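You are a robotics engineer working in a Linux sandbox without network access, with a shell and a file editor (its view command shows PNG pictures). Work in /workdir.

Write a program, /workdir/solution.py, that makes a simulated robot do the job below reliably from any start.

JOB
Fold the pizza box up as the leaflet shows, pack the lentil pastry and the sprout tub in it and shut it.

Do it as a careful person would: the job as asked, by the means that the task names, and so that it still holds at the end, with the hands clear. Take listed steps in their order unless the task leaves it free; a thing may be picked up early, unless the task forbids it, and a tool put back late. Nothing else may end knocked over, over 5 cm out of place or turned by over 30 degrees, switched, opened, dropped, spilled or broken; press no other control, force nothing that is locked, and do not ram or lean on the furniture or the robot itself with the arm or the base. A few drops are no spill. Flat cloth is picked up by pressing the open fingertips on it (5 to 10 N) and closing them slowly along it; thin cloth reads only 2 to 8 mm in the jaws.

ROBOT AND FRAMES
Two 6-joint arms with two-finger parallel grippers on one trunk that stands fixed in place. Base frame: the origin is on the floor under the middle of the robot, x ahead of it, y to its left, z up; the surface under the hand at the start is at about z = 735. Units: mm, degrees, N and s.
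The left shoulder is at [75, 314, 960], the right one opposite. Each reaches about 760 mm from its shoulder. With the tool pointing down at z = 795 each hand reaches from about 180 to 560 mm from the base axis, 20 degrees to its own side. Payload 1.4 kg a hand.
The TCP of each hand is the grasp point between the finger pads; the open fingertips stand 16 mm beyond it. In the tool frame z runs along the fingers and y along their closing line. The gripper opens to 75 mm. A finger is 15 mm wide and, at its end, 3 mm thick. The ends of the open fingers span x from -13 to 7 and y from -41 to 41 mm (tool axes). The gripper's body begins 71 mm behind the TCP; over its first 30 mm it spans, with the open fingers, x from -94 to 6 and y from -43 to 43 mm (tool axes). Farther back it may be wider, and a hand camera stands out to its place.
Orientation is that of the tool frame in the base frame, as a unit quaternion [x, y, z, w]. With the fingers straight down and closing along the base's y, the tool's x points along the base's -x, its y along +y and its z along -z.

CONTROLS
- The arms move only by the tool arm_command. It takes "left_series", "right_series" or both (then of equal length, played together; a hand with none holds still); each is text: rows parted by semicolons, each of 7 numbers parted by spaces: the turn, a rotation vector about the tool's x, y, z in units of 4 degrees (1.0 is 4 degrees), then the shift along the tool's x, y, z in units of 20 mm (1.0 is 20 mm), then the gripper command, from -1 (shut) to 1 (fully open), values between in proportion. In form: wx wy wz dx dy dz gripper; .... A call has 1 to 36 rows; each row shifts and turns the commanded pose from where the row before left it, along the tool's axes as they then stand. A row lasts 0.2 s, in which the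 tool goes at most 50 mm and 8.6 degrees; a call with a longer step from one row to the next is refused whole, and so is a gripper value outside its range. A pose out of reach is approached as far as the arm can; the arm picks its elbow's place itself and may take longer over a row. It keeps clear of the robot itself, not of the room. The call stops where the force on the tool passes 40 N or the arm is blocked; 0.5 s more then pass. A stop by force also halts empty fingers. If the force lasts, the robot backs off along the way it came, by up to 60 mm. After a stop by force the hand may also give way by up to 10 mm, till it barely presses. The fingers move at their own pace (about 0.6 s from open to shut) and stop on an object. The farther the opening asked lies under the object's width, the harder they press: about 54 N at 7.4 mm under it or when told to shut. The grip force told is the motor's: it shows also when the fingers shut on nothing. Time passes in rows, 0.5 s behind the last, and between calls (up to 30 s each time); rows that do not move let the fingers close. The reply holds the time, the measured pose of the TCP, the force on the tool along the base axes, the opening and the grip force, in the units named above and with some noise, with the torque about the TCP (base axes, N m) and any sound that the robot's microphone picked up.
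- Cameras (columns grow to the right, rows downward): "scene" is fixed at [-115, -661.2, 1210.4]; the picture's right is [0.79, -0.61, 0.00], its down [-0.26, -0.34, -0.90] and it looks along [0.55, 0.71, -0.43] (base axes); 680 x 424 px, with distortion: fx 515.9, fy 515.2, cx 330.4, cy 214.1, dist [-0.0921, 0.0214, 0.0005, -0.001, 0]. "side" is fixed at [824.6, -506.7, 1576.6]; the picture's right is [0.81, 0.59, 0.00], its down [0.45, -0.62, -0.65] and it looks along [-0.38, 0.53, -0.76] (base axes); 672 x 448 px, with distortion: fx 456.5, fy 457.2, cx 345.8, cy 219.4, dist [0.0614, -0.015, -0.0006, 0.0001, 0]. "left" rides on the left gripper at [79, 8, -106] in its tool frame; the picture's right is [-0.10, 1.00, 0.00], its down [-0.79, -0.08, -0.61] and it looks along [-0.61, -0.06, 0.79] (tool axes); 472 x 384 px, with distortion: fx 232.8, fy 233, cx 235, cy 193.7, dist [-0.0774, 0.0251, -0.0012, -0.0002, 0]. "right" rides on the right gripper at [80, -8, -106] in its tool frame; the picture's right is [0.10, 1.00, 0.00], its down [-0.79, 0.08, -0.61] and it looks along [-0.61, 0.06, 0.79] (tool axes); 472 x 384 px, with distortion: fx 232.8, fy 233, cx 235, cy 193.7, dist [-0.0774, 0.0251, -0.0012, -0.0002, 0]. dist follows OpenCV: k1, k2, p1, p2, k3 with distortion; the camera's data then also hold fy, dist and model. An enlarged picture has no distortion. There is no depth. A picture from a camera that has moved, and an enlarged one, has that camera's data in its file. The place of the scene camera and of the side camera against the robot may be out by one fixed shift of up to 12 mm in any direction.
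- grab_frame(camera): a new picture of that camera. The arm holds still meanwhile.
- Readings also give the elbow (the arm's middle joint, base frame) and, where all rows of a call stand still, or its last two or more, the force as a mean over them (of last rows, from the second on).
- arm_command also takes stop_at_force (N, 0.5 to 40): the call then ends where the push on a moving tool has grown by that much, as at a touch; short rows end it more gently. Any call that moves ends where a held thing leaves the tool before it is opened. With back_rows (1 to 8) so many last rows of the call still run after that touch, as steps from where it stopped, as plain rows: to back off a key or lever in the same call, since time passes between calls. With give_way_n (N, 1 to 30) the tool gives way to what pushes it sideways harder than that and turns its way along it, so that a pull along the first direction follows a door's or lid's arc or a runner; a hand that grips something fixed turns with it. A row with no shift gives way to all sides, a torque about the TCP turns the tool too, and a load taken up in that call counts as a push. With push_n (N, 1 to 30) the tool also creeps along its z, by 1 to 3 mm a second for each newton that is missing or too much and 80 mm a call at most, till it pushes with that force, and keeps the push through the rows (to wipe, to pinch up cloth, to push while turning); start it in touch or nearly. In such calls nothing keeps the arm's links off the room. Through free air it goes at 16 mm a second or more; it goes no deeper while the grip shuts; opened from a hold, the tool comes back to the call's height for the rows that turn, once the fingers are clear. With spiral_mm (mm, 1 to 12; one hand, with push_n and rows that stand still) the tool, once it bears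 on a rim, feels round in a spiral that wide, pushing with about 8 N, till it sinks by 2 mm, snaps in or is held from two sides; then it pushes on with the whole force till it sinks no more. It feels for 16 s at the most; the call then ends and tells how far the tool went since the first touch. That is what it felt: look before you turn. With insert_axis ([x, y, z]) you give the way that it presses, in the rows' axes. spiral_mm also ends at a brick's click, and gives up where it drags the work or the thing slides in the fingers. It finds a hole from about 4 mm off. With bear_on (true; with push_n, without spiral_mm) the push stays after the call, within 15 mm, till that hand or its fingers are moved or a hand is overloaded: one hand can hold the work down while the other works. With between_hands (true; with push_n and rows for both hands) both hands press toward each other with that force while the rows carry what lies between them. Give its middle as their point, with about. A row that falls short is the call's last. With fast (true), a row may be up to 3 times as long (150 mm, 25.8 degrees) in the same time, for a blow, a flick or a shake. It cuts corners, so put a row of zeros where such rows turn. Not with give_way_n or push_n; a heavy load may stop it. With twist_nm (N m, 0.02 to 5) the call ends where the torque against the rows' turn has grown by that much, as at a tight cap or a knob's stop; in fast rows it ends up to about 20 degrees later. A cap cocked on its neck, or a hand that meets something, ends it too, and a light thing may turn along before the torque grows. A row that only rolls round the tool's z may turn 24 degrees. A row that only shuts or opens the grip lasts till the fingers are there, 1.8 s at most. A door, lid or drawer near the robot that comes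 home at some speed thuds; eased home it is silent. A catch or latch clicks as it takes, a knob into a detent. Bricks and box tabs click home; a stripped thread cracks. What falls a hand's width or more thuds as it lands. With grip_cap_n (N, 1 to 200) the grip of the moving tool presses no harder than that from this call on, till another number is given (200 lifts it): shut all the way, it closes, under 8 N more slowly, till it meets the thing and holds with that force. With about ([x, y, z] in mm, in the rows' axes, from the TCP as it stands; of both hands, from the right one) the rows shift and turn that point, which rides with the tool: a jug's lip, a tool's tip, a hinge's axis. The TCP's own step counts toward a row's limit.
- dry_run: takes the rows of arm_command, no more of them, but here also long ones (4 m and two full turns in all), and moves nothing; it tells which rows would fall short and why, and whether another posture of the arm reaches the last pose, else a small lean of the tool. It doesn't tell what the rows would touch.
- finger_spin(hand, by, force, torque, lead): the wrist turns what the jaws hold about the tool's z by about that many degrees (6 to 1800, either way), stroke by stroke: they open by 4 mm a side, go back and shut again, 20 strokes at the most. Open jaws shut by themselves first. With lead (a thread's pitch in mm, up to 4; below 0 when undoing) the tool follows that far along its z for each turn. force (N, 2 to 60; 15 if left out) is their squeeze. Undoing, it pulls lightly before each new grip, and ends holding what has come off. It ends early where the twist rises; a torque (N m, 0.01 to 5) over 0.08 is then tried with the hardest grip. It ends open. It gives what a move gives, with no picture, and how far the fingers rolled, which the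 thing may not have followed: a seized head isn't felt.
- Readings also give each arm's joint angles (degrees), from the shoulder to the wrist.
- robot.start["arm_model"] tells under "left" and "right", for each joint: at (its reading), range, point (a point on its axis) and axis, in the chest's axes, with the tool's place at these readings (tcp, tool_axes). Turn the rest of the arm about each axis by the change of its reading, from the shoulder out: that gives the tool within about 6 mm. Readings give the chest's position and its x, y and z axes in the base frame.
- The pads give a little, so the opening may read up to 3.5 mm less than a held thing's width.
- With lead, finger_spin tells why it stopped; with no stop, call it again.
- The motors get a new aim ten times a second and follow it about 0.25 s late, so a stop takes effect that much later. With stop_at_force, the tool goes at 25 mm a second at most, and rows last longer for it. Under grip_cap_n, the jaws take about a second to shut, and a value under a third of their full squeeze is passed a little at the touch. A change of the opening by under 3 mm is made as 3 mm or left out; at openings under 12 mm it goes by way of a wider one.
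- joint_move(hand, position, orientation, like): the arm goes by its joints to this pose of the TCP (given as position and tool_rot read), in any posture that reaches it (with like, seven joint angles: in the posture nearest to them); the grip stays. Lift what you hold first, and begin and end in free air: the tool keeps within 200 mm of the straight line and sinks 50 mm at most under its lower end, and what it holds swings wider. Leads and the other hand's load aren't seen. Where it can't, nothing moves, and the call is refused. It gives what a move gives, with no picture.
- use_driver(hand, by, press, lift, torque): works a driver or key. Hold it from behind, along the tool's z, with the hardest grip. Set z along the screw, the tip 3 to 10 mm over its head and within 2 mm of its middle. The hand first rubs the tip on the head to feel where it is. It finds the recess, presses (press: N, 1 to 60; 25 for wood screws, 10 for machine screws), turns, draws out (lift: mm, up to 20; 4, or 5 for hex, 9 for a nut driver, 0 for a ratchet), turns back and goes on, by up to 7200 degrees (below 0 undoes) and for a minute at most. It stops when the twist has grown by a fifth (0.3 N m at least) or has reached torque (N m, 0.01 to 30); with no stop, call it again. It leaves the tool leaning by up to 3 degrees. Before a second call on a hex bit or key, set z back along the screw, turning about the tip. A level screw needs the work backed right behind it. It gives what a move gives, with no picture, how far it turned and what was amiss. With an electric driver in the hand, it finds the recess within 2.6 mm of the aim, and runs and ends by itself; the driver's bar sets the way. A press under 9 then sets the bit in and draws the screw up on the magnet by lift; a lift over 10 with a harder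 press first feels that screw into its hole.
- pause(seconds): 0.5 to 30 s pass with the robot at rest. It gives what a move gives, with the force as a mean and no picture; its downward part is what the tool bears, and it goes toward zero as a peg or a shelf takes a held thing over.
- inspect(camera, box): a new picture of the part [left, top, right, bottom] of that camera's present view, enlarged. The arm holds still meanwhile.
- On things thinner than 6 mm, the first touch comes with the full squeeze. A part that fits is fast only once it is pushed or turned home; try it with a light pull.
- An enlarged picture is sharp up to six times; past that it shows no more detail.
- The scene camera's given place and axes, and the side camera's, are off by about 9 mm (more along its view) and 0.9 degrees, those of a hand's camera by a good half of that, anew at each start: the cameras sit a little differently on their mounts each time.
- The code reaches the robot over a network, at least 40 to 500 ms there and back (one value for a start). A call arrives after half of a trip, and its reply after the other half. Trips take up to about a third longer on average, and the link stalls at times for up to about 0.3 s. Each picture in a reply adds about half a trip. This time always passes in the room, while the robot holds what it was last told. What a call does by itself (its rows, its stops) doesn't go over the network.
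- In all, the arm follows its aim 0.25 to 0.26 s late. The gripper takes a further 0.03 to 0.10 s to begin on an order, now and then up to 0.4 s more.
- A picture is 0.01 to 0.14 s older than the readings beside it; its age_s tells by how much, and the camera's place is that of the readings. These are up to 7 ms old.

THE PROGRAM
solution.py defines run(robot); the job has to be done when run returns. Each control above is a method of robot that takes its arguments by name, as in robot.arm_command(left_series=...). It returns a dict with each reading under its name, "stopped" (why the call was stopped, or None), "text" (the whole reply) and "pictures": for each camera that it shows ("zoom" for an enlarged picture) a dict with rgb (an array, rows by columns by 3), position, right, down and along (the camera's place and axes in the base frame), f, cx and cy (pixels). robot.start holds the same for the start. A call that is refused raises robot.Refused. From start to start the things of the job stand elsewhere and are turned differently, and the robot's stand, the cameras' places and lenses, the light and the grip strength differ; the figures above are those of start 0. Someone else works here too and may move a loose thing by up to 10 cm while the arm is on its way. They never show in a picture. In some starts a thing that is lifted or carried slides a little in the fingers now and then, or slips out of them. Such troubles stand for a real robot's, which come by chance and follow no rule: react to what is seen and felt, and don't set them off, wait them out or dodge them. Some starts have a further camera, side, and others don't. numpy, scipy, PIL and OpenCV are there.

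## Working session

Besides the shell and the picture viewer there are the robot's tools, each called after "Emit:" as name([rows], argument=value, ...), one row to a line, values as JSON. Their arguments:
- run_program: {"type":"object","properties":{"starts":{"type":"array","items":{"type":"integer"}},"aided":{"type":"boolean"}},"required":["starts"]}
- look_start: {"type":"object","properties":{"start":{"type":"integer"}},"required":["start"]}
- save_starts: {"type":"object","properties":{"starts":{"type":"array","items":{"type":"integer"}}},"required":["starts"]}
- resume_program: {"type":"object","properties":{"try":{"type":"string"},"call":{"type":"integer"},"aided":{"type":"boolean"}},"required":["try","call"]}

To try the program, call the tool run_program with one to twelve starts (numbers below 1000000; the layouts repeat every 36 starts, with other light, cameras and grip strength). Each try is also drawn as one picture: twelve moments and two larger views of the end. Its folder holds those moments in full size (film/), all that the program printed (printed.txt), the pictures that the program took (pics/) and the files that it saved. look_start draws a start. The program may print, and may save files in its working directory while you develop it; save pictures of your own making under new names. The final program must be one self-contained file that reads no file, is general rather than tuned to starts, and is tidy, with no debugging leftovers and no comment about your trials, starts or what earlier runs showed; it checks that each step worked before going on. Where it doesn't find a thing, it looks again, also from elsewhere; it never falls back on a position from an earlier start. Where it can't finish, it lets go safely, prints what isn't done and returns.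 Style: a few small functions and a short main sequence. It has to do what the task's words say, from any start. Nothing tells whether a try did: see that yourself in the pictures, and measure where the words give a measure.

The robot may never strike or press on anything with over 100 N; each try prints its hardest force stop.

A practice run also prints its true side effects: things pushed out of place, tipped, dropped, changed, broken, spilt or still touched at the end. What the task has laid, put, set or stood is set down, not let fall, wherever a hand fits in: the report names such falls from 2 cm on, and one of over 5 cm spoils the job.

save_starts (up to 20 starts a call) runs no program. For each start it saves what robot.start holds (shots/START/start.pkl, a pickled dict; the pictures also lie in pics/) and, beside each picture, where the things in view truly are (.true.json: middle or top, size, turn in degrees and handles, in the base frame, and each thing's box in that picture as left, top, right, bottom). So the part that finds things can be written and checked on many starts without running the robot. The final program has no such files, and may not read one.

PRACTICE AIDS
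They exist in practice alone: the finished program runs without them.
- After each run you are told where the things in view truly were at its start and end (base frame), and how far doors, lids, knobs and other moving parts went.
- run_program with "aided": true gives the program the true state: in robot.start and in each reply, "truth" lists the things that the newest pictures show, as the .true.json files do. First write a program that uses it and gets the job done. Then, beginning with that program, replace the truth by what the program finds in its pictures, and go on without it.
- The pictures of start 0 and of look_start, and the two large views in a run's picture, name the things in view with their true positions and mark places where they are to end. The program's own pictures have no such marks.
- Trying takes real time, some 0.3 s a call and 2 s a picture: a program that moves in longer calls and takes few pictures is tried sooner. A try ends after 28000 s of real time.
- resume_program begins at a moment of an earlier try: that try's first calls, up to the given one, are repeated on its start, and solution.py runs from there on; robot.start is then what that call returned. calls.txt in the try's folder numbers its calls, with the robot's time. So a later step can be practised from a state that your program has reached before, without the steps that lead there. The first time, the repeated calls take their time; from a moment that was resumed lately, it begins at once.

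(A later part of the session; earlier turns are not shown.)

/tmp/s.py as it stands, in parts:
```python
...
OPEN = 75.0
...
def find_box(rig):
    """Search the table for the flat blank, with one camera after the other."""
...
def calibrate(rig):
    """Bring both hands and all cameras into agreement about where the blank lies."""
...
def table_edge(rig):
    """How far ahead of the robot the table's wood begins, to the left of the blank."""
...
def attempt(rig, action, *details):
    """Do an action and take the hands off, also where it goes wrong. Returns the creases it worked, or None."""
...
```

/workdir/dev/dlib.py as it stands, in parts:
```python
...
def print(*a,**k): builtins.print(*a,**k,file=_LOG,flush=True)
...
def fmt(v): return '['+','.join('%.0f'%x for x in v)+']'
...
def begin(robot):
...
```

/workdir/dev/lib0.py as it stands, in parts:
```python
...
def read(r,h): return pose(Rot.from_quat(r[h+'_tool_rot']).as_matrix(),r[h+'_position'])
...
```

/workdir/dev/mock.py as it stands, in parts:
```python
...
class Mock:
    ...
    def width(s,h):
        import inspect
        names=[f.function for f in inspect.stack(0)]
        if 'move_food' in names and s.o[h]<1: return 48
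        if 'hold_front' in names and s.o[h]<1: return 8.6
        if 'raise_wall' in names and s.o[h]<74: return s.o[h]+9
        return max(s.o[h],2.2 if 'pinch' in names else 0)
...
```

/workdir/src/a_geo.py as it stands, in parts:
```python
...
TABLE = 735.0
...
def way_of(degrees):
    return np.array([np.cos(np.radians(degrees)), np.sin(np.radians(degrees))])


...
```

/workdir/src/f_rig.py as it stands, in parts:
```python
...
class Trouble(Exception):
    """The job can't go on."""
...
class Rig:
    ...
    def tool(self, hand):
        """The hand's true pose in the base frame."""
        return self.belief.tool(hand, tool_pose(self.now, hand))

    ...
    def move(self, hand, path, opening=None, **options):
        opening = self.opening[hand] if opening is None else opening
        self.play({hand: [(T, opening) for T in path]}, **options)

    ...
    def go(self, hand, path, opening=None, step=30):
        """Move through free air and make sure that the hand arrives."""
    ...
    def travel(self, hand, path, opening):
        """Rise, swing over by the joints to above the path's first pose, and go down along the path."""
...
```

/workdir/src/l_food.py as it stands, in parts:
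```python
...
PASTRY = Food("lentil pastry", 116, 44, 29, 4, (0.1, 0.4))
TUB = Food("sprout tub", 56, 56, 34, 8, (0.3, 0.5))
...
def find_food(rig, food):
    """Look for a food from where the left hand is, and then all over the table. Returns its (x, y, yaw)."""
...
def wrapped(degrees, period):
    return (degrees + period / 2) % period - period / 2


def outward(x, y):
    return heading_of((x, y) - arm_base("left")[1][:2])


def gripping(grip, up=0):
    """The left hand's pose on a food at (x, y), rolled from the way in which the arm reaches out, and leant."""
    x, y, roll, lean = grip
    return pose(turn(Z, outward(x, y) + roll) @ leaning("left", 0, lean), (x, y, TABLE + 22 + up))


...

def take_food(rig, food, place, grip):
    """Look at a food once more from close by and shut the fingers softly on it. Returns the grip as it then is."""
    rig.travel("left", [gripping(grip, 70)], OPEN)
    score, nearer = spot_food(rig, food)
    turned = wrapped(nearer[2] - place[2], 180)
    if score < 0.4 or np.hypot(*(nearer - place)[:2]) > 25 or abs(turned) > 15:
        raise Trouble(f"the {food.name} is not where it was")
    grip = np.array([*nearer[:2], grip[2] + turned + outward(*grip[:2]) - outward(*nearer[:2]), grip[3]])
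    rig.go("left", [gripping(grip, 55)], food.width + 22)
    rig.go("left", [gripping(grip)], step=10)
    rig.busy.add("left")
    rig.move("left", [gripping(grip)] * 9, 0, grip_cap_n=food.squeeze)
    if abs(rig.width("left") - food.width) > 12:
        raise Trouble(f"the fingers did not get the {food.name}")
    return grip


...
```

View /workdir/dev/m.png

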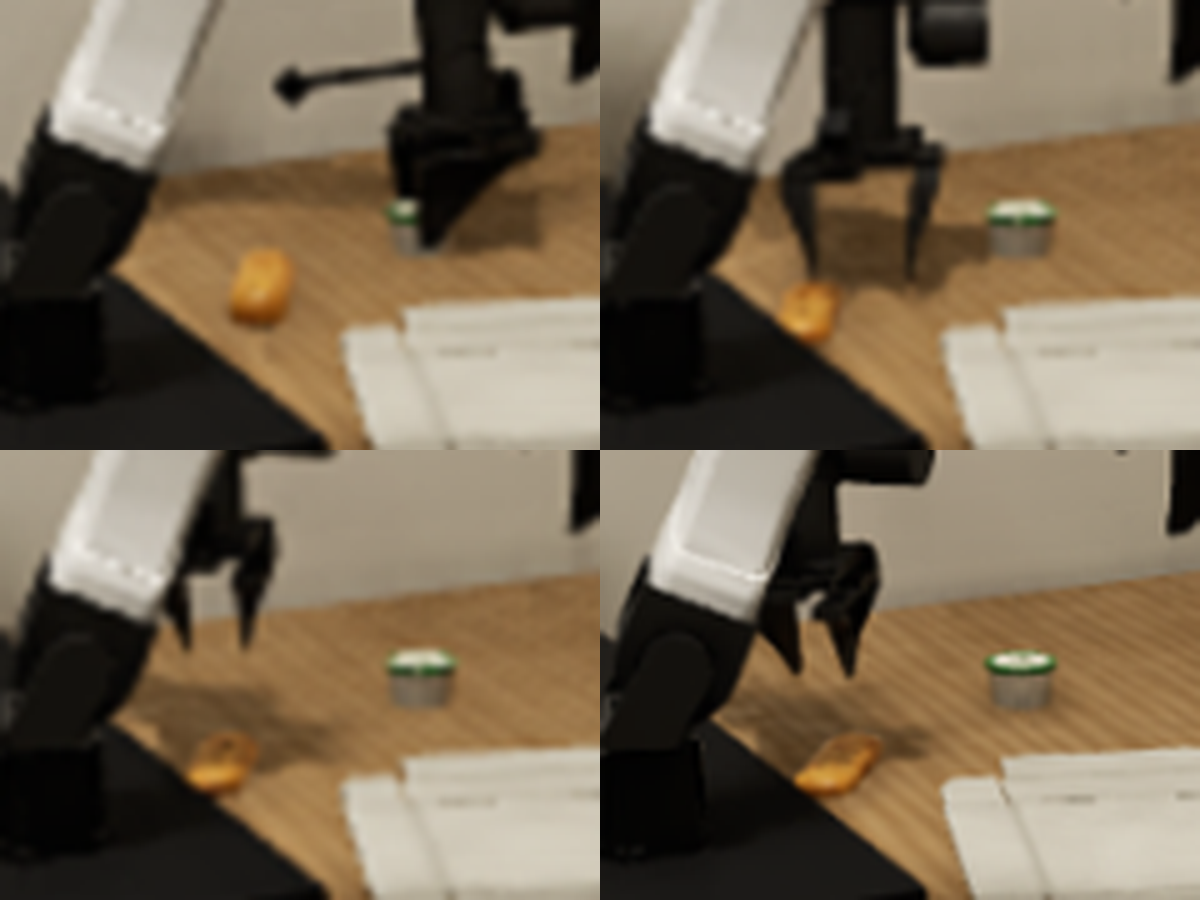

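```bash
cd /workdir; cp -r src dev/old/src_c11; grep -n "def from_above" -B12 -A25 src/*.py | cut -d- -f3- | cut -c1-130; cat dev/mk.sh dev/go.sh; cat dev/dlib.py; ls dev
```

```text
        rig.belief.expect(view.parts[-1], 0, PARK if view.name in HANDS else SCENE)
        shares.append(align(rig.belief, view, 36))
    if min(shares) < 0.45:
        raise Trouble("the cameras do not agree on where the blank lies")


def look_at(rig, x, y):
    """Hold the left hand's camera high over the table, aimed at this spot."""
    eye = np.array([min(x - 110, 330), (y + 280) / 2, max(TABLE + 370, rig.top + 190)])
    rig.travel("left", [rig.raised("left", looking("left", eye, (x, y, TABLE)), 0)], OPEN)


src/g_look.py:77:def from_above(rig, height):
    """What the left hand's camera shows, laid on a map this high over the table: red, green and blue, or NaN."""
    view = rig.picture("left")
    spots = apply(inv(rig.belief.camera(view)), MAP + Z * height)
    colours = view.colours(view.pixels(spots))
    return np.where(view.shows(spots) & (colours.max(-1) > 35), colours.transpose(2, 0, 1) + 12, np.nan)


def table_edge(rig):
    """How far ahead of the robot the table's wood begins, to the left of the blank."""
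    look_at(rig, 370, 250)
    red, _, blue = from_above(rig, 0)[:, :, np.abs(MAP[0, :, 1] - 280) < 100]
    orange = np.log(red / blue)
    wood = np.nansum(np.sign(orange - np.nanmedian(orange[MAP[:, 0, 0] > 370]) + 0.12), 1)
    return MAP[np.cumsum(wood).argmin(), 0, 0]
#!/bin/bash
cd /workdir; cat src/[a-y]_*.py dev/dlib.py "$@" > solution.py; python3 -m py_compile solution.py
#!/bin/bash
# go.sh START files... : build and check in the mock
cd /workdir; n=$1; shift; dev/mk.sh "$@" && python3 dev/mock.py $n 2>&1 | tail -4

# ---- development helpers
import pickle, builtins, time, base64, zlib
np.set_printoptions(precision=1,suppress=True,linewidth=200)
_LOG=open('log.txt','w')
def print(*a,**k): builtins.print(*a,**k,file=_LOG,flush=True)
NAMES={'pizza box right side':'near','pizza box left side':'far','pizza box right front ear':'near front ear','pizza box left front ear':'far front ear','pizza box right back ear':'near back ear','pizza box left back ear':'far back ear','pizza box front wall':'front','pizza box wall top':'top','pizza box inner wall':'inner','pizza box back wall':'back','pizza box lid':'lid','pizza box lid flap':'flap','pizza box right lid wing':'near wing','pizza box left lid wing':'far wing'}
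SHORT={k:''.join(w[0] for w in k.split()).upper() if ' ' in k else k for k in NAMES.values()}
CALL0=0; FIRST=0; LASTSTEP=9; AID=True
class Spy:
    def __init__(s,robot):
        s.r=robot; s.start=robot.start; s.Refused=robot.Refused; s.n=0; s.npic=0; s.f=open('spy.txt','w'); s.data=open('data.pkl','wb'); s.T={}; s.take(robot.start); s.last={}; s.tag=''
    def take(s,r): s.T.update({t['name']:t for t in r.get('truth') or []})
    def truth(s):
        b=s.T.get('pizza box')
        return b and np.array([b['centre'][0],b['centre'][1],(b['yaw']%360)-180]),{NAMES[k]:t['now'] for k,t in s.T.items() if k in NAMES}
    def __getattr__(s,name):
        def f(**kw):
            s.n+=1; r=getattr(s.r,name)(**kw); s.take(r); s.npic+=name in ('grab_frame','inspect')
            keep=[l for l in r['text'].split('\n') if l and not l.startswith(('chest','left_','right_','t:','left joints','right joints','stops so far'))]
            builtins.print(s.n+CALL0,s.tag,name,{k:(v.count(';')+1 if k.endswith('series') else v) for k,v in kw.items()},r.get('t'),[(h[0],r[h+'_position'],r[h+'_force'],r[h+'_opening']) for h in HANDS if h+'_series' in kw],keep if name not in ('grab_frame','inspect') else '',file=s.f,flush=True)
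            if name in ('arm_command','pause') and keep: print('  #',s.n+CALL0,' | '.join(keep).replace('the force on the tool passed its limit at','F').replace(' (the readings are from after the stop)','')[:130])
            return r
        return f
def fmt(v): return '['+','.join('%.0f'%x for x in v)+']'
def changes(rig):
    s=rig.robot; box,A=s.truth(); out=[]
    if box is None: return ''
    if np.abs(box-s.last.get('box',0)).max()>=2.5: out.append(fmt(box)); s.last['box']=box
    for k in CREASES:
        if k in A and abs(A[k]-s.last.get(k,0))>=2.5: out.append('%s:%.0f'%(SHORT[k],A[k])); s.last[k]=A[k]
    return ' '.join(out)
def record(rig,kind,views,**more):
    pickle.dump(dict(kind=kind,tag=rig.robot.tag,call=rig.robot.n+CALL0,x=rig.belief.x.copy(),P=rig.belief.P.copy(),loose=set(rig.belief.loose),views=[(v.name,v.npic,v.tools,v.parked) for v in views],truth=rig.robot.truth(),things={k:t for k,t in rig.robot.T.items() if not k.startswith('pizza')},**more),rig.robot.data); rig.robot.data.flush()
def _picture(self,camera,box=None,parked=False,_old=Rig.picture):
    v=_old(self,camera,box,parked); v.npic=self.robot.npic; v.tools={h:tool_pose(self.now,h) for h in HANDS}; self.robot.view=v; return v
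Rig.picture=_picture
def _attempt(rig,action,*d,_old=attempt):
    rig.robot.tag=action.__name__+''.join(' %s'%(x.name[-6:] if isinstance(x,Food) else x) for x in d[:1] if action is not drag); tag=rig.robot.tag; r=_old(rig,action,*d); rig.robot.tag=tag; return r
attempt=_attempt
def _refit(belief,views,expected,_old=refit):
    rig=RIG; record(rig,'survey',views,expected=expected); t0=time.process_time(); q=_old(belief,views,expected); box,A=rig.robot.truth(); t0=time.process_time()-t0
    if box is None: print(rig.robot.tag,'q%.0f'%(q*100),fmt(belief['box']),*['%s:%.0f'%(SHORT[k],belief.angle(k)) for k in expected]); return q
    e=belief['box']-box-rig.__dict__.get('off',0)
    bad=['%s=%.0f'%(SHORT[k],belief.angle(k)) for k,a in A.items() if abs(belief.angle(k)-a)>(5 if k not in('top','inner','flap') and 'ear' not in k else 12)]
    print(rig.robot.tag.replace('raise_','r').replace('fold_',''),changes(rig),*(['q%.0f'%(q*100)] if q<.7 else []),*(['e'+fmt(e)] if np.abs(e*(1,1,2)).max()>4 else []),*bad,*(['%.0fs'%t0] if t0>12 else [])); return q
refit=_refit
def _align(belief,view,radius,_old=align):
    record(RIG,'align',[view],radius=radius); q=_old(belief,view,radius); RIG.robot.qs.append(q); return q
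align=_align
def _calibrate(rig,_old=calibrate):
    rig.robot.qs=[]
    try: _old(rig)
    finally:
        box=rig.robot.truth()[0]; rig.off=0*rig.belief['box'] if box is None else rig.belief['box']-box
        print('cal %.0f'%(100*min(rig.robot.qs or [0])),'off',fmt(rig.off),changes(rig))
_calibrate.__name__='calibrate'; calibrate=_calibrate
def _spot(rig,food,_old=spot_food):
    q,p=_old(rig,food); record(rig,'food',[rig.robot.view],food=food.name,found=p); t=rig.robot.T.get(food.name)
    if q>.4 and t:
        e=p-[*t['centre'][:2],t['yaw']]-rig.off*(1,1,0); e[2]=0 if food is TUB else (e[2]+90)%180-90
        if np.abs(e).max()>15 or q<.58: print(food.name[-6:],'q%.0f'%(q*100),'e'+fmt(e))
    return q,p
spot_food=_spot
def _edge(rig,_old=table_edge):
    e=_old(rig); record(rig,'edge',[rig.robot.view]); print('edge',e); return e
table_edge=_edge
def save(rig,name):
    lens={c:dict(position=v.pose[:3,3],right=v.pose[:3,0],down=v.pose[:3,1],along=v.pose[:3,2],f=v.focal[0],fy=v.focal[1],cx=v.centre[0],cy=v.centre[1],dist=v.dist,size=v.size) for c,v in rig.lenses.items()}
    extra={k:v for k,v in rig.__dict__.items() if k not in ('robot','now','belief','lenses')}
    pickle.dump((rig.belief.x,rig.belief.P,extra,lens,rig.robot.T,rig.robot.last,rig.belief.loose),open(name+'.pkl','wb')); open('saved.txt','a').write(f'SAVED {name} call {rig.robot.n+CALL0}\n')
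def begin(robot):
    global RIG
    spy=Spy(robot)
    if 'STATE' in globals():
        lens=pickle.loads(zlib.decompress(base64.b64decode(STATE)))[3]
        spy.start={**spy.start,'pictures':{c:{**d,'rgb':np.zeros((d['size'][1],d['size'][0],3),np.uint8)} for c,d in lens.items()}}
    RIG=rig=Rig(spy)
    if 'STATE' in globals():
        rig.belief.x,rig.belief.P,extra,lens,rig.robot.T,rig.robot.last,rig.belief.loose=pickle.loads(zlib.decompress(base64.b64decode(STATE))); rig.__dict__.update(extra)
    if globals().get('MOCK'): mocked(rig)
    return rig
def mocked(rig):
    G=globals(); mf={}
    def fb(rig): rig.belief.expect('box',rig.robot.truth()[0],1)
    def rf(belief,views,expected):
        belief.loose.update(expected)
        for k,v in expected.items(): belief.expect(k,v,1)
        return 1
    def sf(rig,food): t=rig.robot.T[food.name]; return 1,np.array(mf.get(food.name,(*t['centre'][:2],t['yaw'])))
    def move_food(rig,food,place,goal,*a,_old=G['move_food']): _old(rig,food,place,goal,*a); mf[food.name]=goal
    G.update(table_edge=lambda rig:(look_at(rig,370,250),min(314,rig.robot.truth()[0][0]-195))[1],find_box=fb,refit=rf,align=lambda *a:1,find_mount=lambda *a:1,spot_food=sf,move_food=move_food)
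def run(robot):
    rig=begin(robot); t0=time.time()
    try:
        for k,(_,step) in enumerate(STEPS):
            if FIRST<=k<=LASTSTEP:
                if all(attempt(rig,step) is None for _ in range(2)): print('STOPPED'); return
                save(rig,'s%d'%(k+1))
        print('DONE',rig.robot.n,'calls','t',rig.now['t'],'real %.0f'%(time.time()-t0))
    except Exception as e:
        if globals().get('MOCK'): raise
        import traceback; print('FAILED',repr(e),[f.name for f in traceback.extract_tb(e.__traceback__)][1:])
007_start10.pkl
007_start4.pkl
aid.py
capfit.py
dlib.py
e1.py
e10.py
e11.py
e12.py
e13.py
e14.py
e15.py
e16.py
e17.py
e18.py
e19.py
e2.py
e20.py
e21.py
e22.py
e23.py
e24.py
e25.py
e26.py
e3.py
e4.py
e5.py
e6.py
e7.py
e8.py
e9.py
f1.py
f2.py
f3.py
f4.py
f5.py
face.py
fkfit.py
fric.py
from.py
g1.py
g2.py
g3.py
g4.py
geo.py
go.sh
k1.py
kfit.py
kfit2.py
kfit3.py
lay.py
lay2.py
lay3.py
lib0.py
lib1.py
lib2.py
log.sh
m.png
m_left.png
m_right.png
m_scene.png
m_side.png
mk.sh
mock.py
mont.py
old
p1.py
p2.py
p3.py
p4.py
p5.py
p6.py
peek.py
pinch.py
probe.py
probefit.py
q1.py
q2.py
q3.py
q4.py
reach1.py
rect.py
replay.py
spy.sh
st.py
st2.py
state.py
summ.py
t1.py
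t2.py
t3.py
t4.py
top.py
v0.py
v1.py
v2.py
v3.py
v4.py
v5.py
w1.py
w2.py
warn.sh
x1.py
zz.py
```

```bash
cd /workdir; python3 - <<'E'
p='src/l_food.py'; s=open(p).read()
a=s.index('def take_food'); b=s.index('def move_food')
new='''def follow_food(rig, food, place, grip):
    """Look at a food from close by. Returns where it lies, and the grip moved to there."""
    score, nearer = spot_food(rig, food)
    turned = wrapped(nearer[2] - place[2], 180)
    if score < 0.4 or np.hypot(*(nearer - place)[:2]) > 25 or abs(turned) > 15:
        raise Trouble(f"the {food.name} is not where it was")
    return nearer, np.array([*nearer[:2], grip[2] + turned + outward(*grip[:2]) - outward(*nearer[:2]), grip[3]])


def take_food(rig, food, place, grip):
    """Go down over a food, by sight and at last by feel, and shut the fingers softly on it. Returns the grip."""
    rig.travel("left", [gripping(grip, 70)], OPEN)
    for ups in ([55, food.height + 3], [food.height + 3]):
        place, grip = follow_food(rig, food, place, grip)
        rig.go("left", [gripping(grip, up) for up in ups], food.width + 22, step=15)
    rig.busy.add("left")
    rig.move("left", [gripping(grip)], step=3, stop_at_force=6)
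    if rig.now["stopped"]:
        raise Trouble(f"the fingers met something on their way down beside the {food.name}")
    rig.go("left", [gripping(grip)])
    rig.move("left", [gripping(grip)] * 9, 0, grip_cap_n=food.squeeze)
    if abs(rig.width("left") - food.width) > 12:
        raise Trouble(f"the fingers did not get the {food.name}")
    return grip


'''
open(p,'w').write(s[:a]+new+s[b:])
E
cat > dev/y1.py <<'E'

def _follow(rig,food,place,grip,_old=follow_food):
    global spot_food
    keep=spot_food; got=[]
    def sf(rig,food): got.append(keep(rig,food)); return got[-1]
    spot_food=sf
    try: return _old(rig,food,place,grip)
    finally:
        spot_food=keep; q,p=got[-1]; d=p-place; d[2]=wrapped(d[2],180); w=way_of(p[2])[:2] if food is PASTRY else np.array([1,0])
        print('  F',food.name[-3:],'h%.0f'%(rig.tool('left')[2,3]-TABLE),'q%.0f'%(q*100),fmt([d[:2]@w,d[1]*w[0]-d[0]*w[1],d[2]]),'roll',fmt(grip[2:]))
follow_food=_follow
def run(robot):
    rig=begin(robot); rng=np.random.default_rng(int(abs(robot.start['left_position'][0])*10))
    find_box(rig); calibrate(rig); rig.edge=table_edge(rig); attempt(rig,clear_way)
    for k in range(2):
        for food in (PASTRY,TUB):
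            p=find_food(rig,food); goal=(p[0]+rng.uniform(-10,10),p[1]+rng.uniform(0,15),p[2]+rng.uniform(-40,40))
            attempt(rig,move_food,food,p,goal,0,42)
    print('DONE')
E
dev/mk.sh dev/y1.py; python3 dev/mock.py 24 2>&1 | tail -4
```

```text
mock ok 113 calls 179 s {}
```

Emit:
run_program(starts=[1752,1826,1863,1900,1937,1974])

```text
start 1752: the program ran to its end; ended at 189 s after 135 calls; force stops 0; side effects: none; picture: runs/083_start1752/film.png
truly, at the start (base frame, mm): pizza box middle [463.0, -129.0, 736.0], turned 162.0 degrees; lentil pastry middle [360.0, 138.0, 749.0], turned -117.0 degrees; pizza box inside top [462.0, -130.0, 738.0], turned 162.0 degrees; sprout tub middle [531.0, 177.0, 752.0], turned -98.0 degrees; pizza box lid flap middle [359.0, -444.0, 736.0], turned to 0.0 degrees (shut 90.0, open 0.0); pizza box lid middle [392.0, -344.0, 736.0], turned to 0.0 degrees (shut 90.0, open 0.0); pizza box right lid wing middle [296.0, -315.0, 736.0], turned to 0.0 degrees (shut 90.0, open 0.0); pizza box left lid wing middle [487.0, -378.0, 736.0], turned to 0.0 degrees (shut 90.0, open 0.0); pizza box back wall middle [427.0, -239.0, 736.0], turned to -0.0 degrees (shut 90.0, open 0.0); pizza box right back ear middle [322.0, -204.0, 736.0], turned to 0.0 degrees (shut 90.0, open 0.0); pizza box left back ear middle [532.0, -273.0, 736.0], turned to 0.0 degrees (shut 90.0, open 0.0)
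truly, at the end (base frame, mm): pizza box middle [463.0, -129.0, 736.0], turned 162.0 degrees; lentil pastry middle [432.0, 175.0, 750.0], turned -128.0 degrees; pizza box inside top [462.0, -130.0, 738.0], turned 162.0 degrees; sprout tub middle [531.0, 177.0, 752.0], turned -98.0 degrees; pizza box inner wall middle [516.0, 33.0, 736.0], turned to 0.0 degrees (shut 90.0, open 0.0); pizza box wall top middle [507.0, 7.0, 736.0], turned to -0.0 degrees (shut 90.0, open 0.0); pizza box front wall middle [499.0, -19.0, 736.0], turned to -0.0 degrees (shut 90.0, open 0.0); pizza box right front ear middle [394.0, 17.0, 736.0], turned to -0.0 degrees (shut 90.0, open 0.0); pizza box lid middle [392.0, -344.0, 736.0], turned to 0.0 degrees (shut 90.0, open 0.0); pizza box right lid wing middle [296.0, -315.0, 736.0], turned to 0.0 degrees (shut 90.0, open 0.0); pizza box left front ear middle [604.0, -52.0, 736.0], turned to -0.0 degrees (shut 90.0, open 0.0); pizza box back wall middle [427.0, -239.0, 736.0], turned to -0.0 degrees (shut 90.0, open 0.0); pizza box lid flap middle [359.0, -444.0, 736.0], turned to 0.0 degrees (shut 90.0, open 0.0); pizza box left lid wing middle [487.0, -378.0, 736.0], turned to 0.0 degrees (shut 90.0, open 0.0); pizza box right back ear middle [322.0, -204.0, 736.0], turned to 0.0 degrees (shut 90.0, open 0.0); pizza box left back ear middle [532.0, -273.0, 736.0], turned to 0.0 degrees (shut 90.0, open 0.0)
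truly, parts that move: pizza box lid flap turns from 90 (shut) to 0 (open) degrees: 0 at the start, 0 to 0 on the way, 0 at the end; pizza box lid turns from 90 (shut) to 0 (open) degrees: 0 at the start, 0 to 0 on the way, 0 at the end; pizza box right lid wing turns from 90 (shut) to 0 (open) degrees: 0 at the start, 0 to 0 on the way, 0 at the end; pizza box left lid wing turns from 90 (shut) to 0 (open) degrees: 0 at the start, 0 to 0 on the way, 0 at the end; pizza box back wall turns from 90 (shut) to 0 (open) degrees: -0 at the start, -0 to -0 on the way, -0 at the end; pizza box right back ear turns from 90 (shut) to 0 (open) degrees: 0 at the start, 0 to 0 on the way, 0 at the end; pizza box left back ear turns from 90 (shut) to 0 (open) degrees: 0 at the start, 0 to 0 on the way, 0 at the end; pizza box right side turns from 90 (shut) to 0 (open) degrees: 0 at the start, 0 to 0 on the way, 0 at the end

start 1826: the program ran to its end; ended at 191 s after 152 calls; force stops 0; side effects: none; picture: runs/083_start1826/film.png
truly, at the start (base frame, mm): pizza box middle [457.0, -186.0, 736.0], turned -174.0 degrees; lentil pastry middle [350.0, 91.0, 749.0], turned -101.0 degrees; pizza box inside top [457.0, -187.0, 738.0], turned -174.0 degrees; sprout tub middle [520.0, 124.0, 752.0], turned -91.0 degrees; pizza box right side middle [347.0, -197.0, 736.0], turned to 0.0 degrees (shut 90.0, open 0.0); pizza box right front ear middle [335.0, -80.0, 736.0], turned to -0.0 degrees (shut 90.0, open 0.0); pizza box right back ear middle [359.0, -312.0, 736.0], turned to 0.0 degrees (shut 90.0, open 0.0); pizza box front wall middle [445.0, -70.0, 736.0], turned to -0.0 degrees (shut 90.0, open 0.0); pizza box back wall middle [469.0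, -301.0, 736.0], turned to -0.0 degrees (shut 90.0, open 0.0); pizza box wall top middle [442.0, -43.0, 736.0], turned to -0.0 degrees (shut 90.0, open 0.0); pizza box inner wall middle [439.0, -16.0, 736.0], turned to 0.0 degrees (shut 90.0, open 0.0); pizza box left side middle [567.0, -174.0, 736.0], turned to 0.0 degrees (shut 90.0, open 0.0); pizza box right lid wing middle [381.0, -424.0, 736.0], turned to 0.0 degrees (shut 90.0, open 0.0); pizza box left front ear middle [554.0, -57.0, 736.0], turned to -0.0 degrees (shut 90.0, open 0.0); pizza box left back ear middle [579.0, -289.0, 736.0], turned to 0.0 degrees (shut 90.0, open 0.0); pizza box lid middle [481.0, -411.0, 736.0], turned to 0.0 degrees (shut 90.0, open 0.0)
truly, at the end (base frame, mm): pizza box middle [457.0, -186.0, 736.0], turned -174.0 degrees; lentil pastry middle [340.0, 128.0, 750.0], turned 54.0 degrees; pizza box inside top [457.0, -187.0, 738.0], turned -174.0 degrees; sprout tub middle [520.0, 124.0, 752.0], turned -91.0 degrees; pizza box inner wall middle [439.0, -16.0, 736.0], turned to 0.0 degrees (shut 90.0, open 0.0); pizza box wall top middle [442.0, -43.0, 736.0], turned to -0.0 degrees (shut 90.0, open 0.0); pizza box left front ear middle [554.0, -57.0, 736.0], turned to -0.0 degrees (shut 90.0, open 0.0); pizza box front wall middle [445.0, -70.0, 736.0], turned to -0.0 degrees (shut 90.0, open 0.0); pizza box right back ear middle [359.0, -312.0, 736.0], turned to 0.0 degrees (shut 90.0, open 0.0); pizza box right lid wing middle [381.0, -424.0, 736.0], turned to 0.0 degrees (shut 90.0, open 0.0); pizza box back wall middle [469.0, -301.0, 736.0], turned to -0.0 degrees (shut 90.0, open 0.0); pizza box lid middle [481.0, -411.0, 736.0], turned to 0.0 degrees (shut 90.0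, open 0.0); pizza box right side middle [347.0, -197.0, 736.0], turned to 0.0 degrees (shut 90.0, open 0.0); pizza box right front ear middle [335.0, -80.0, 736.0], turned to -0.0 degrees (shut 90.0, open 0.0); pizza box lid flap middle [492.0, -516.0, 736.0], turned to 0.0 degrees (shut 90.0, open 0.0); pizza box left lid wing middle [581.0, -403.0, 736.0], turned to 0.0 degrees (shut 90.0, open 0.0)
truly, parts that move: pizza box right side turns from 90 (shut) to 0 (open) degrees: 0 at the start, 0 to 0 on the way, 0 at the end; pizza box right front ear turns from 90 (shut) to 0 (open) degrees: -0 at the start, -0 to -0 on the way, -0 at the end; pizza box right back ear turns from 90 (shut) to 0 (open) degrees: 0 at the start, 0 to 0 on the way, 0 at the end; pizza box front wall turns from 90 (shut) to 0 (open) degrees: -0 at the start, -0 to -0 on the way, -0 at the end; pizza box back wall turns from 90 (shut) to 0 (open) degrees: -0 at the start, -0 to -0 on the way, -0 at the end; pizza box wall top turns from 90 (shut) to 0 (open) degrees: -0 at the start, -0 to -0 on the way, -0 at the end; pizza box inner wall turns from 90 (shut) to 0 (open) degrees: 0 at the start, 0 to 0 on the way, 0 at the end; pizza box left side turns from 90 (shut) to 0 (open) degrees: 0 at the start, 0 to 0 on the way, 0 at the end

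start 1863: the program ran to its end; ended at 130 s after 99 calls; force stops 0; side effects: none; picture: runs/083_start1863/film.png
truly, at the start (base frame, mm): pizza box middle [489.0, -31.0, 736.0], turned -178.0 degrees; lentil pastry middle [365.0, 288.0, 749.0], turned -81.0 degrees; pizza box inside top [489.0, -33.0, 738.0], turned -178.0 degrees; sprout tub middle [501.0, 264.0, 752.0], turned -80.0 degrees; pizza box right lid wing middle [395.0, -264.0, 736.0], turned to 0.0 degrees (shut 90.0, open 0.0); pizza box inner wall middle [483.0, 139.0, 736.0], turned to 0.0 degrees (shut 90.0, open 0.0); pizza box right front ear middle [374.0, 82.0, 736.0], turned to -0.0 degrees (shut 90.0, open 0.0); pizza box wall top middle [484.0, 112.0, 736.0], turned to -0.0 degrees (shut 90.0, open 0.0); pizza box lid flap middle [499.0, -364.0, 736.0], turned to 0.0 degrees (shut 90.0, open 0.0); pizza box front wall middle [485.0, 84.0, 736.0], turned to -0.0 degrees (shut 90.0, open 0.0); pizza box lid middle [496.0, -258.0, 736.0], turned to 0.0 degrees (shut 90.0, open 0.0); pizza box right back ear middle [382.0, -150.0, 736.0], turned to 0.0 degrees (shut 90.0, open 0.0); pizza box left front ear middle [595.0, 89.0, 736.0], turned to -0.0 degrees (shut 90.0, open 0.0); pizza box right side middle [378.0, -35.0, 736.0], turned to 0.0 degrees (shut 90.0, open 0.0); pizza box back wall middle [492.0, -147.0, 736.0], turned to -0.0 degrees (shut 90.0, open 0.0); pizza box left lid wing middle [596.0, -258.0, 736.0], turned to 0.0 degrees (shut 90.0, open 0.0)
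truly, at the end (base frame, mm): pizza box middle [489.0, -31.0, 736.0], turned -178.0 degrees; lentil pastry middle [374.0, 310.0, 750.0], turned 76.0 degrees; pizza box inside top [489.0, -33.0, 738.0], turned -178.0 degrees; sprout tub middle [485.0, 334.0, 752.0], turned -76.0 degrees; pizza box inner wall middle [483.0, 139.0, 736.0], turned to 0.0 degrees (shut 90.0, open 0.0); pizza box wall top middle [484.0, 112.0, 736.0], turned to -0.0 degrees (shut 90.0, open 0.0); pizza box right lid wing middle [395.0, -264.0, 736.0], turned to 0.0 degrees (shut 90.0, open 0.0); pizza box front wall middle [485.0, 84.0, 736.0], turned to -0.0 degrees (shut 90.0, open 0.0); pizza box lid flap middle [499.0, -364.0, 736.0], turned to 0.0 degrees (shut 90.0, open 0.0); pizza box left front ear middle [595.0, 89.0, 736.0], turned to -0.0 degrees (shut 90.0, open 0.0); pizza box lid middle [496.0, -258.0, 736.0], turned to 0.0 degrees (shut 90.0, open 0.0); pizza box right front ear middle [374.0, 82.0, 736.0], turned to -0.0 degrees (shut 90.0, open 0.0); pizza box right back ear middle [382.0, -150.0, 736.0], turned to 0.0 degrees (shut 90.0, open 0.0); pizza box back wall middle [492.0, -147.0, 736.0], turned to -0.0 degrees (shut 90.0, open 0.0); pizza box left lid wing middle [596.0, -258.0, 736.0], turned to 0.0 degrees (shut 90.0, open 0.0); pizza box left back ear middle [603.0, -143.0, 736.0], turned to 0.0 degrees (shut 90.0, open 0.0)
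truly, parts that move: pizza box right lid wing turns from 90 (shut) to 0 (open) degrees: 0 at the start, 0 to 0 on the way, 0 at the end; pizza box inner wall turns from 90 (shut) to 0 (open) degrees: 0 at the start, 0 to 0 on the way, 0 at the end; pizza box right front ear turns from 90 (shut) to 0 (open) degrees: -0 at the start, -0 to -0 on the way, -0 at the end; pizza box wall top turns from 90 (shut) to 0 (open) degrees: -0 at the start, -0 to -0 on the way, -0 at the end; pizza box lid flap turns from 90 (shut) to 0 (open) degrees: 0 at the start, 0 to 0 on the way, 0 at the end; pizza box front wall turns from 90 (shut) to 0 (open) degrees: -0 at the start, -0 to -0 on the way, -0 at the end; pizza box lid turns from 90 (shut) to 0 (open) degrees: 0 at the start, 0 to 0 on the way, 0 at the end; pizza box right back ear turns from 90 (shut) to 0 (open) degrees: 0 at the start, 0 to 0 on the way, 0 at the end

start 1900: the program ran to its end; ended at 143 s after 104 calls; force stops 0; side effects: none; picture: runs/083_start1900/film.png
truly, at the start (base frame, mm): pizza box middle [421.0, -84.0, 736.0], turned -173.0 degrees; lentil pastry middle [318.0, 221.0, 749.0], turned -79.0 degrees; pizza box inside top [421.0, -86.0, 738.0], turned -173.0 degrees; sprout tub middle [486.0, 199.0, 752.0], turned -120.0 degrees; pizza box lid flap middle [459.0, -414.0, 736.0], turned to 0.0 degrees (shut 90.0, open 0.0); pizza box right lid wing middle [347.0, -324.0, 736.0], turned to 0.0 degrees (shut 90.0, open 0.0); pizza box lid middle [447.0, -309.0, 736.0], turned to 0.0 degrees (shut 90.0, open 0.0); pizza box left lid wing middle [547.0, -301.0, 736.0], turned to 0.0 degrees (shut 90.0, open 0.0); pizza box right back ear middle [324.0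, -212.0, 736.0], turned to 0.0 degrees (shut 90.0, open 0.0); pizza box inner wall middle [401.0, 85.0, 736.0], turned to 0.0 degrees (shut 90.0, open 0.0); pizza box wall top middle [404.0, 58.0, 736.0], turned to -0.0 degrees (shut 90.0, open 0.0); pizza box back wall middle [434.0, -199.0, 736.0], turned to -0.0 degrees (shut 90.0, open 0.0); pizza box right front ear middle [297.0, 19.0, 736.0], turned to -0.0 degrees (shut 90.0, open 0.0); pizza box front wall middle [407.0, 31.0, 736.0], turned to -0.0 degrees (shut 90.0, open 0.0); pizza box left back ear middle [544.0, -186.0, 736.0], turned to 0.0 degrees (shut 90.0, open 0.0); pizza box left front ear middle [517.0, 45.0, 736.0], turned to -0.0 degrees (shut 90.0, open 0.0)
truly, at the end (base frame, mm): pizza box middle [421.0, -84.0, 736.0], turned -173.0 degrees; lentil pastry middle [299.0, 240.0, 750.0], turned -81.0 degrees; pizza box inside top [421.0, -86.0, 738.0], turned -173.0 degrees; sprout tub middle [486.0, 199.0, 752.0], turned -120.0 degrees; pizza box inner wall middle [401.0, 85.0, 736.0], turned to 0.0 degrees (shut 90.0, open 0.0); pizza box left front ear middle [517.0, 45.0, 736.0], turned to -0.0 degrees (shut 90.0, open 0.0); pizza box wall top middle [404.0, 58.0, 736.0], turned to -0.0 degrees (shut 90.0, open 0.0); pizza box front wall middle [407.0, 31.0, 736.0], turned to -0.0 degrees (shut 90.0, open 0.0); pizza box right lid wing middle [347.0, -324.0, 736.0], turned to 0.0 degrees (shut 90.0, open 0.0); pizza box lid middle [447.0, -309.0, 736.0], turned to 0.0 degrees (shut 90.0, open 0.0); pizza box right back ear middle [324.0, -212.0, 736.0], turned to 0.0 degrees (shut 90.0, open 0.0); pizza box lid flap middle [459.0, -414.0, 736.0], turned to 0.0 degrees (shut 90.0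, open 0.0); pizza box back wall middle [434.0, -199.0, 736.0], turned to -0.0 degrees (shut 90.0, open 0.0); pizza box right front ear middle [297.0, 19.0, 736.0], turned to -0.0 degrees (shut 90.0, open 0.0); pizza box left lid wing middle [547.0, -301.0, 736.0], turned to 0.0 degrees (shut 90.0, open 0.0); pizza box left side middle [530.0, -72.0, 736.0], turned to 0.0 degrees (shut 90.0, open 0.0)
truly, parts that move: pizza box lid flap turns from 90 (shut) to 0 (open) degrees: 0 at the start, 0 to 0 on the way, 0 at the end; pizza box right lid wing turns from 90 (shut) to 0 (open) degrees: 0 at the start, 0 to 0 on the way, 0 at the end; pizza box lid turns from 90 (shut) to 0 (open) degrees: 0 at the start, 0 to 0 on the way, 0 at the end; pizza box left lid wing turns from 90 (shut) to 0 (open) degrees: 0 at the start, 0 to 0 on the way, 0 at the end; pizza box right back ear turns from 90 (shut) to 0 (open) degrees: 0 at the start, 0 to 0 on the way, 0 at the end; pizza box inner wall turns from 90 (shut) to 0 (open) degrees: 0 at the start, 0 to 0 on the way, 0 at the end; pizza box wall top turns from 90 (shut) to 0 (open) degrees: -0 at the start, -0 to -0 on the way, -0 at the end; pizza box back wall turns from 90 (shut) to 0 (open) degrees: -0 at the start, -0 to -0 on the way, -0 at the end

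start 1937: the program ran to its end; ended at 173 s after 153 calls; force stops 0; side effects: none; picture: runs/083_start1937/film.png
truly, at the start (base frame, mm): pizza box middle [430.0, -190.0, 736.0], turned -178.0 degrees; lentil pastry middle [318.0, 91.0, 749.0], turned -117.0 degrees; pizza box inside top [430.0, -192.0, 738.0], turned -178.0 degrees; sprout tub middle [461.0, 95.0, 752.0], turned -81.0 degrees; pizza box right side middle [319.0, -194.0, 736.0], turned to 0.0 degrees (shut 90.0, open 0.0); pizza box right back ear middle [323.0, -309.0, 736.0], turned to 0.0 degrees (shut 90.0, open 0.0); pizza box back wall middle [434.0, -306.0, 736.0], turned to -0.0 degrees (shut 90.0, open 0.0); pizza box right front ear middle [315.0, -77.0, 736.0], turned to -0.0 degrees (shut 90.0, open 0.0); pizza box front wall middle [425.0, -74.0, 736.0], turned to -0.0 degrees (shut 90.0, open 0.0); pizza box wall top middle [424.0, -47.0, 736.0], turned to -0.0 degrees (shut 90.0, open 0.0); pizza box right lid wing middle [337.0, -423.0, 736.0], turned to 0.0 degrees (shut 90.0, open 0.0); pizza box left side middle [540.0, -186.0, 736.0], turned to 0.0 degrees (shut 90.0, open 0.0); pizza box inner wall middle [423.0, -20.0, 736.0], turned to 0.0 degrees (shut 90.0, open 0.0); pizza box lid middle [438.0, -416.0, 736.0], turned to 0.0 degrees (shut 90.0, open 0.0); pizza box left back ear middle [544.0, -301.0, 736.0], turned to 0.0 degrees (shut 90.0, open 0.0); pizza box left front ear middle [536.0, -68.0, 736.0], turned to -0.0 degrees (shut 90.0, open 0.0)
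truly, at the end (base frame, mm): pizza box middle [430.0, -190.0, 736.0], turned -178.0 degrees; lentil pastry middle [331.0, 123.0, 750.0], turned -10.0 degrees; pizza box inside top [430.0, -192.0, 738.0], turned -178.0 degrees; sprout tub middle [546.0, 72.0, 752.0], turned -79.0 degrees; pizza box left front ear middle [536.0, -68.0, 736.0], turned to -0.0 degrees (shut 90.0, open 0.0); pizza box inner wall middle [423.0, -20.0, 736.0], turned to 0.0 degrees (shut 90.0, open 0.0); pizza box wall top middle [424.0, -47.0, 736.0], turned to -0.0 degrees (shut 90.0, open 0.0); pizza box front wall middle [425.0, -74.0, 736.0], turned to -0.0 degrees (shut 90.0, open 0.0); pizza box right back ear middle [323.0, -309.0, 736.0], turned to 0.0 degrees (shut 90.0, open 0.0); pizza box back wall middle [434.0, -306.0, 736.0], turned to -0.0 degrees (shut 90.0, open 0.0); pizza box right lid wing middle [337.0, -423.0, 736.0], turned to 0.0 degrees (shut 90.0, open 0.0); pizza box lid middle [438.0, -416.0, 736.0], turned to 0.0 degrees (shut 90.0, open 0.0); pizza box left side middle [540.0, -186.0, 736.0], turned to 0.0 degrees (shut 90.0, open 0.0); pizza box right front ear middle [315.0, -77.0, 736.0], turned to -0.0 degrees (shut 90.0, open 0.0); pizza box right side middle [319.0, -194.0, 736.0], turned to 0.0 degrees (shut 90.0, open 0.0); pizza box left lid wing middle [539.0, -415.0, 736.0], turned to 0.0 degrees (shut 90.0, open 0.0)
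truly, parts that move: pizza box right side turns from 90 (shut) to 0 (open) degrees: 0 at the start, 0 to 0 on the way, 0 at the end; pizza box right back ear turns from 90 (shut) to 0 (open) degrees: 0 at the start, 0 to 0 on the way, 0 at the end; pizza box back wall turns from 90 (shut) to 0 (open) degrees: -0 at the start, -0 to -0 on the way, -0 at the end; pizza box right front ear turns from 90 (shut) to 0 (open) degrees: -0 at the start, -0 to -0 on the way, -0 at the end; pizza box front wall turns from 90 (shut) to 0 (open) degrees: -0 at the start, -0 to -0 on the way, -0 at the end; pizza box wall top turns from 90 (shut) to 0 (open) degrees: -0 at the start, -0 to -0 on the way, -0 at the end; pizza box right lid wing turns from 90 (shut) to 0 (open) degrees: 0 at the start, 0 to 0 on the way, 0 at the end; pizza box left side turns from 90 (shut) to 0 (open) degrees: 0 at the start, 0 to 0 on the way, 0 at the end

start 1974: the program ran to its end; ended at 141 s after 96 calls; force stops 0; side effects: none; picture: runs/083_start1974/film.png
truly, at the start (base frame, mm): pizza box middle [457.0, -28.0, 736.0], turned 178.0 degrees; lentil pastry middle [409.0, 275.0, 749.0], turned -108.0 degrees; pizza box inside top [456.0, -30.0, 738.0], turned 178.0 degrees; sprout tub middle [533.0, 253.0, 752.0], turned -76.0 degrees; pizza box right back ear middle [341.0, -138.0, 736.0], turned to 0.0 degrees (shut 90.0, open 0.0); pizza box right side middle [346.0, -23.0, 736.0], turned to 0.0 degrees (shut 90.0, open 0.0); pizza box back wall middle [452.0, -144.0, 736.0], turned to -0.0 degrees (shut 90.0, open 0.0); pizza box right lid wing middle [346.0, -253.0, 736.0], turned to 0.0 degrees (shut 90.0, open 0.0); pizza box lid middle [447.0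, -254.0, 736.0], turned to 0.0 degrees (shut 90.0, open 0.0); pizza box right front ear middle [351.0, 94.0, 736.0], turned to -0.0 degrees (shut 90.0, open 0.0); pizza box front wall middle [461.0, 88.0, 736.0], turned to -0.0 degrees (shut 90.0, open 0.0); pizza box left back ear middle [562.0, -147.0, 736.0], turned to 0.0 degrees (shut 90.0, open 0.0); pizza box left side middle [567.0, -32.0, 736.0], turned to 0.0 degrees (shut 90.0, open 0.0); pizza box wall top middle [462.0, 115.0, 736.0], turned to -0.0 degrees (shut 90.0, open 0.0); pizza box left lid wing middle [548.0, -261.0, 736.0], turned to 0.0 degrees (shut 90.0, open 0.0); pizza box lid flap middle [443.0, -360.0, 736.0], turned to 0.0 degrees (shut 90.0, open 0.0)
truly, at the end (base frame, mm): pizza box middle [457.0, -28.0, 736.0], turned 178.0 degrees; lentil pastry middle [418.0, 303.0, 750.0], turned -124.0 degrees; pizza box inside top [456.0, -30.0, 738.0], turned 178.0 degrees; sprout tub middle [533.0, 253.0, 752.0], turned -76.0 degrees; pizza box inner wall middle [464.0, 142.0, 736.0], turned to 0.0 degrees (shut 90.0, open 0.0); pizza box wall top middle [462.0, 115.0, 736.0], turned to -0.0 degrees (shut 90.0, open 0.0); pizza box left front ear middle [572.0, 85.0, 736.0], turned to -0.0 degrees (shut 90.0, open 0.0); pizza box front wall middle [461.0, 88.0, 736.0], turned to -0.0 degrees (shut 90.0, open 0.0); pizza box right front ear middle [351.0, 94.0, 736.0], turned to -0.0 degrees (shut 90.0, open 0.0); pizza box lid flap middle [443.0, -360.0, 736.0], turned to 0.0 degrees (shut 90.0, open 0.0); pizza box right lid wing middle [346.0, -253.0, 736.0], turned to 0.0 degrees (shut 90.0, open 0.0); pizza box lid middle [447.0, -254.0, 736.0], turned to 0.0 degrees (shut 90.0,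 open 0.0); pizza box left lid wing middle [548.0, -261.0, 736.0], turned to 0.0 degrees (shut 90.0, open 0.0); pizza box left side middle [567.0, -32.0, 736.0], turned to 0.0 degrees (shut 90.0, open 0.0); pizza box right back ear middle [341.0, -138.0, 736.0], turned to 0.0 degrees (shut 90.0, open 0.0); pizza box back wall middle [452.0, -144.0, 736.0], turned to -0.0 degrees (shut 90.0, open 0.0)
truly, parts that move: pizza box right back ear turns from 90 (shut) to 0 (open) degrees: 0 at the start, 0 to 0 on the way, 0 at the end; pizza box right side turns from 90 (shut) to 0 (open) degrees: 0 at the start, 0 to 0 on the way, 0 at the end; pizza box back wall turns from 90 (shut) to 0 (open) degrees: -0 at the start, -0 to -0 on the way, -0 at the end; pizza box right lid wing turns from 90 (shut) to 0 (open) degrees: 0 at the start, 0 to 0 on the way, 0 at the end; pizza box lid turns from 90 (shut) to 0 (open) degrees: 0 at the start, 0 to 0 on the way, 0 at the end; pizza box right front ear turns from 90 (shut) to 0 (open) degrees: -0 at the start, -0 to -0 on the way, -0 at the end; pizza box front wall turns from 90 (shut) to 0 (open) degrees: -0 at the start, -0 to -0 on the way, -0 at the end; pizza box left back ear turns from 90 (shut) to 0 (open) degrees: 0 at the start, 0 to 0 on the way, 0 at the end
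```

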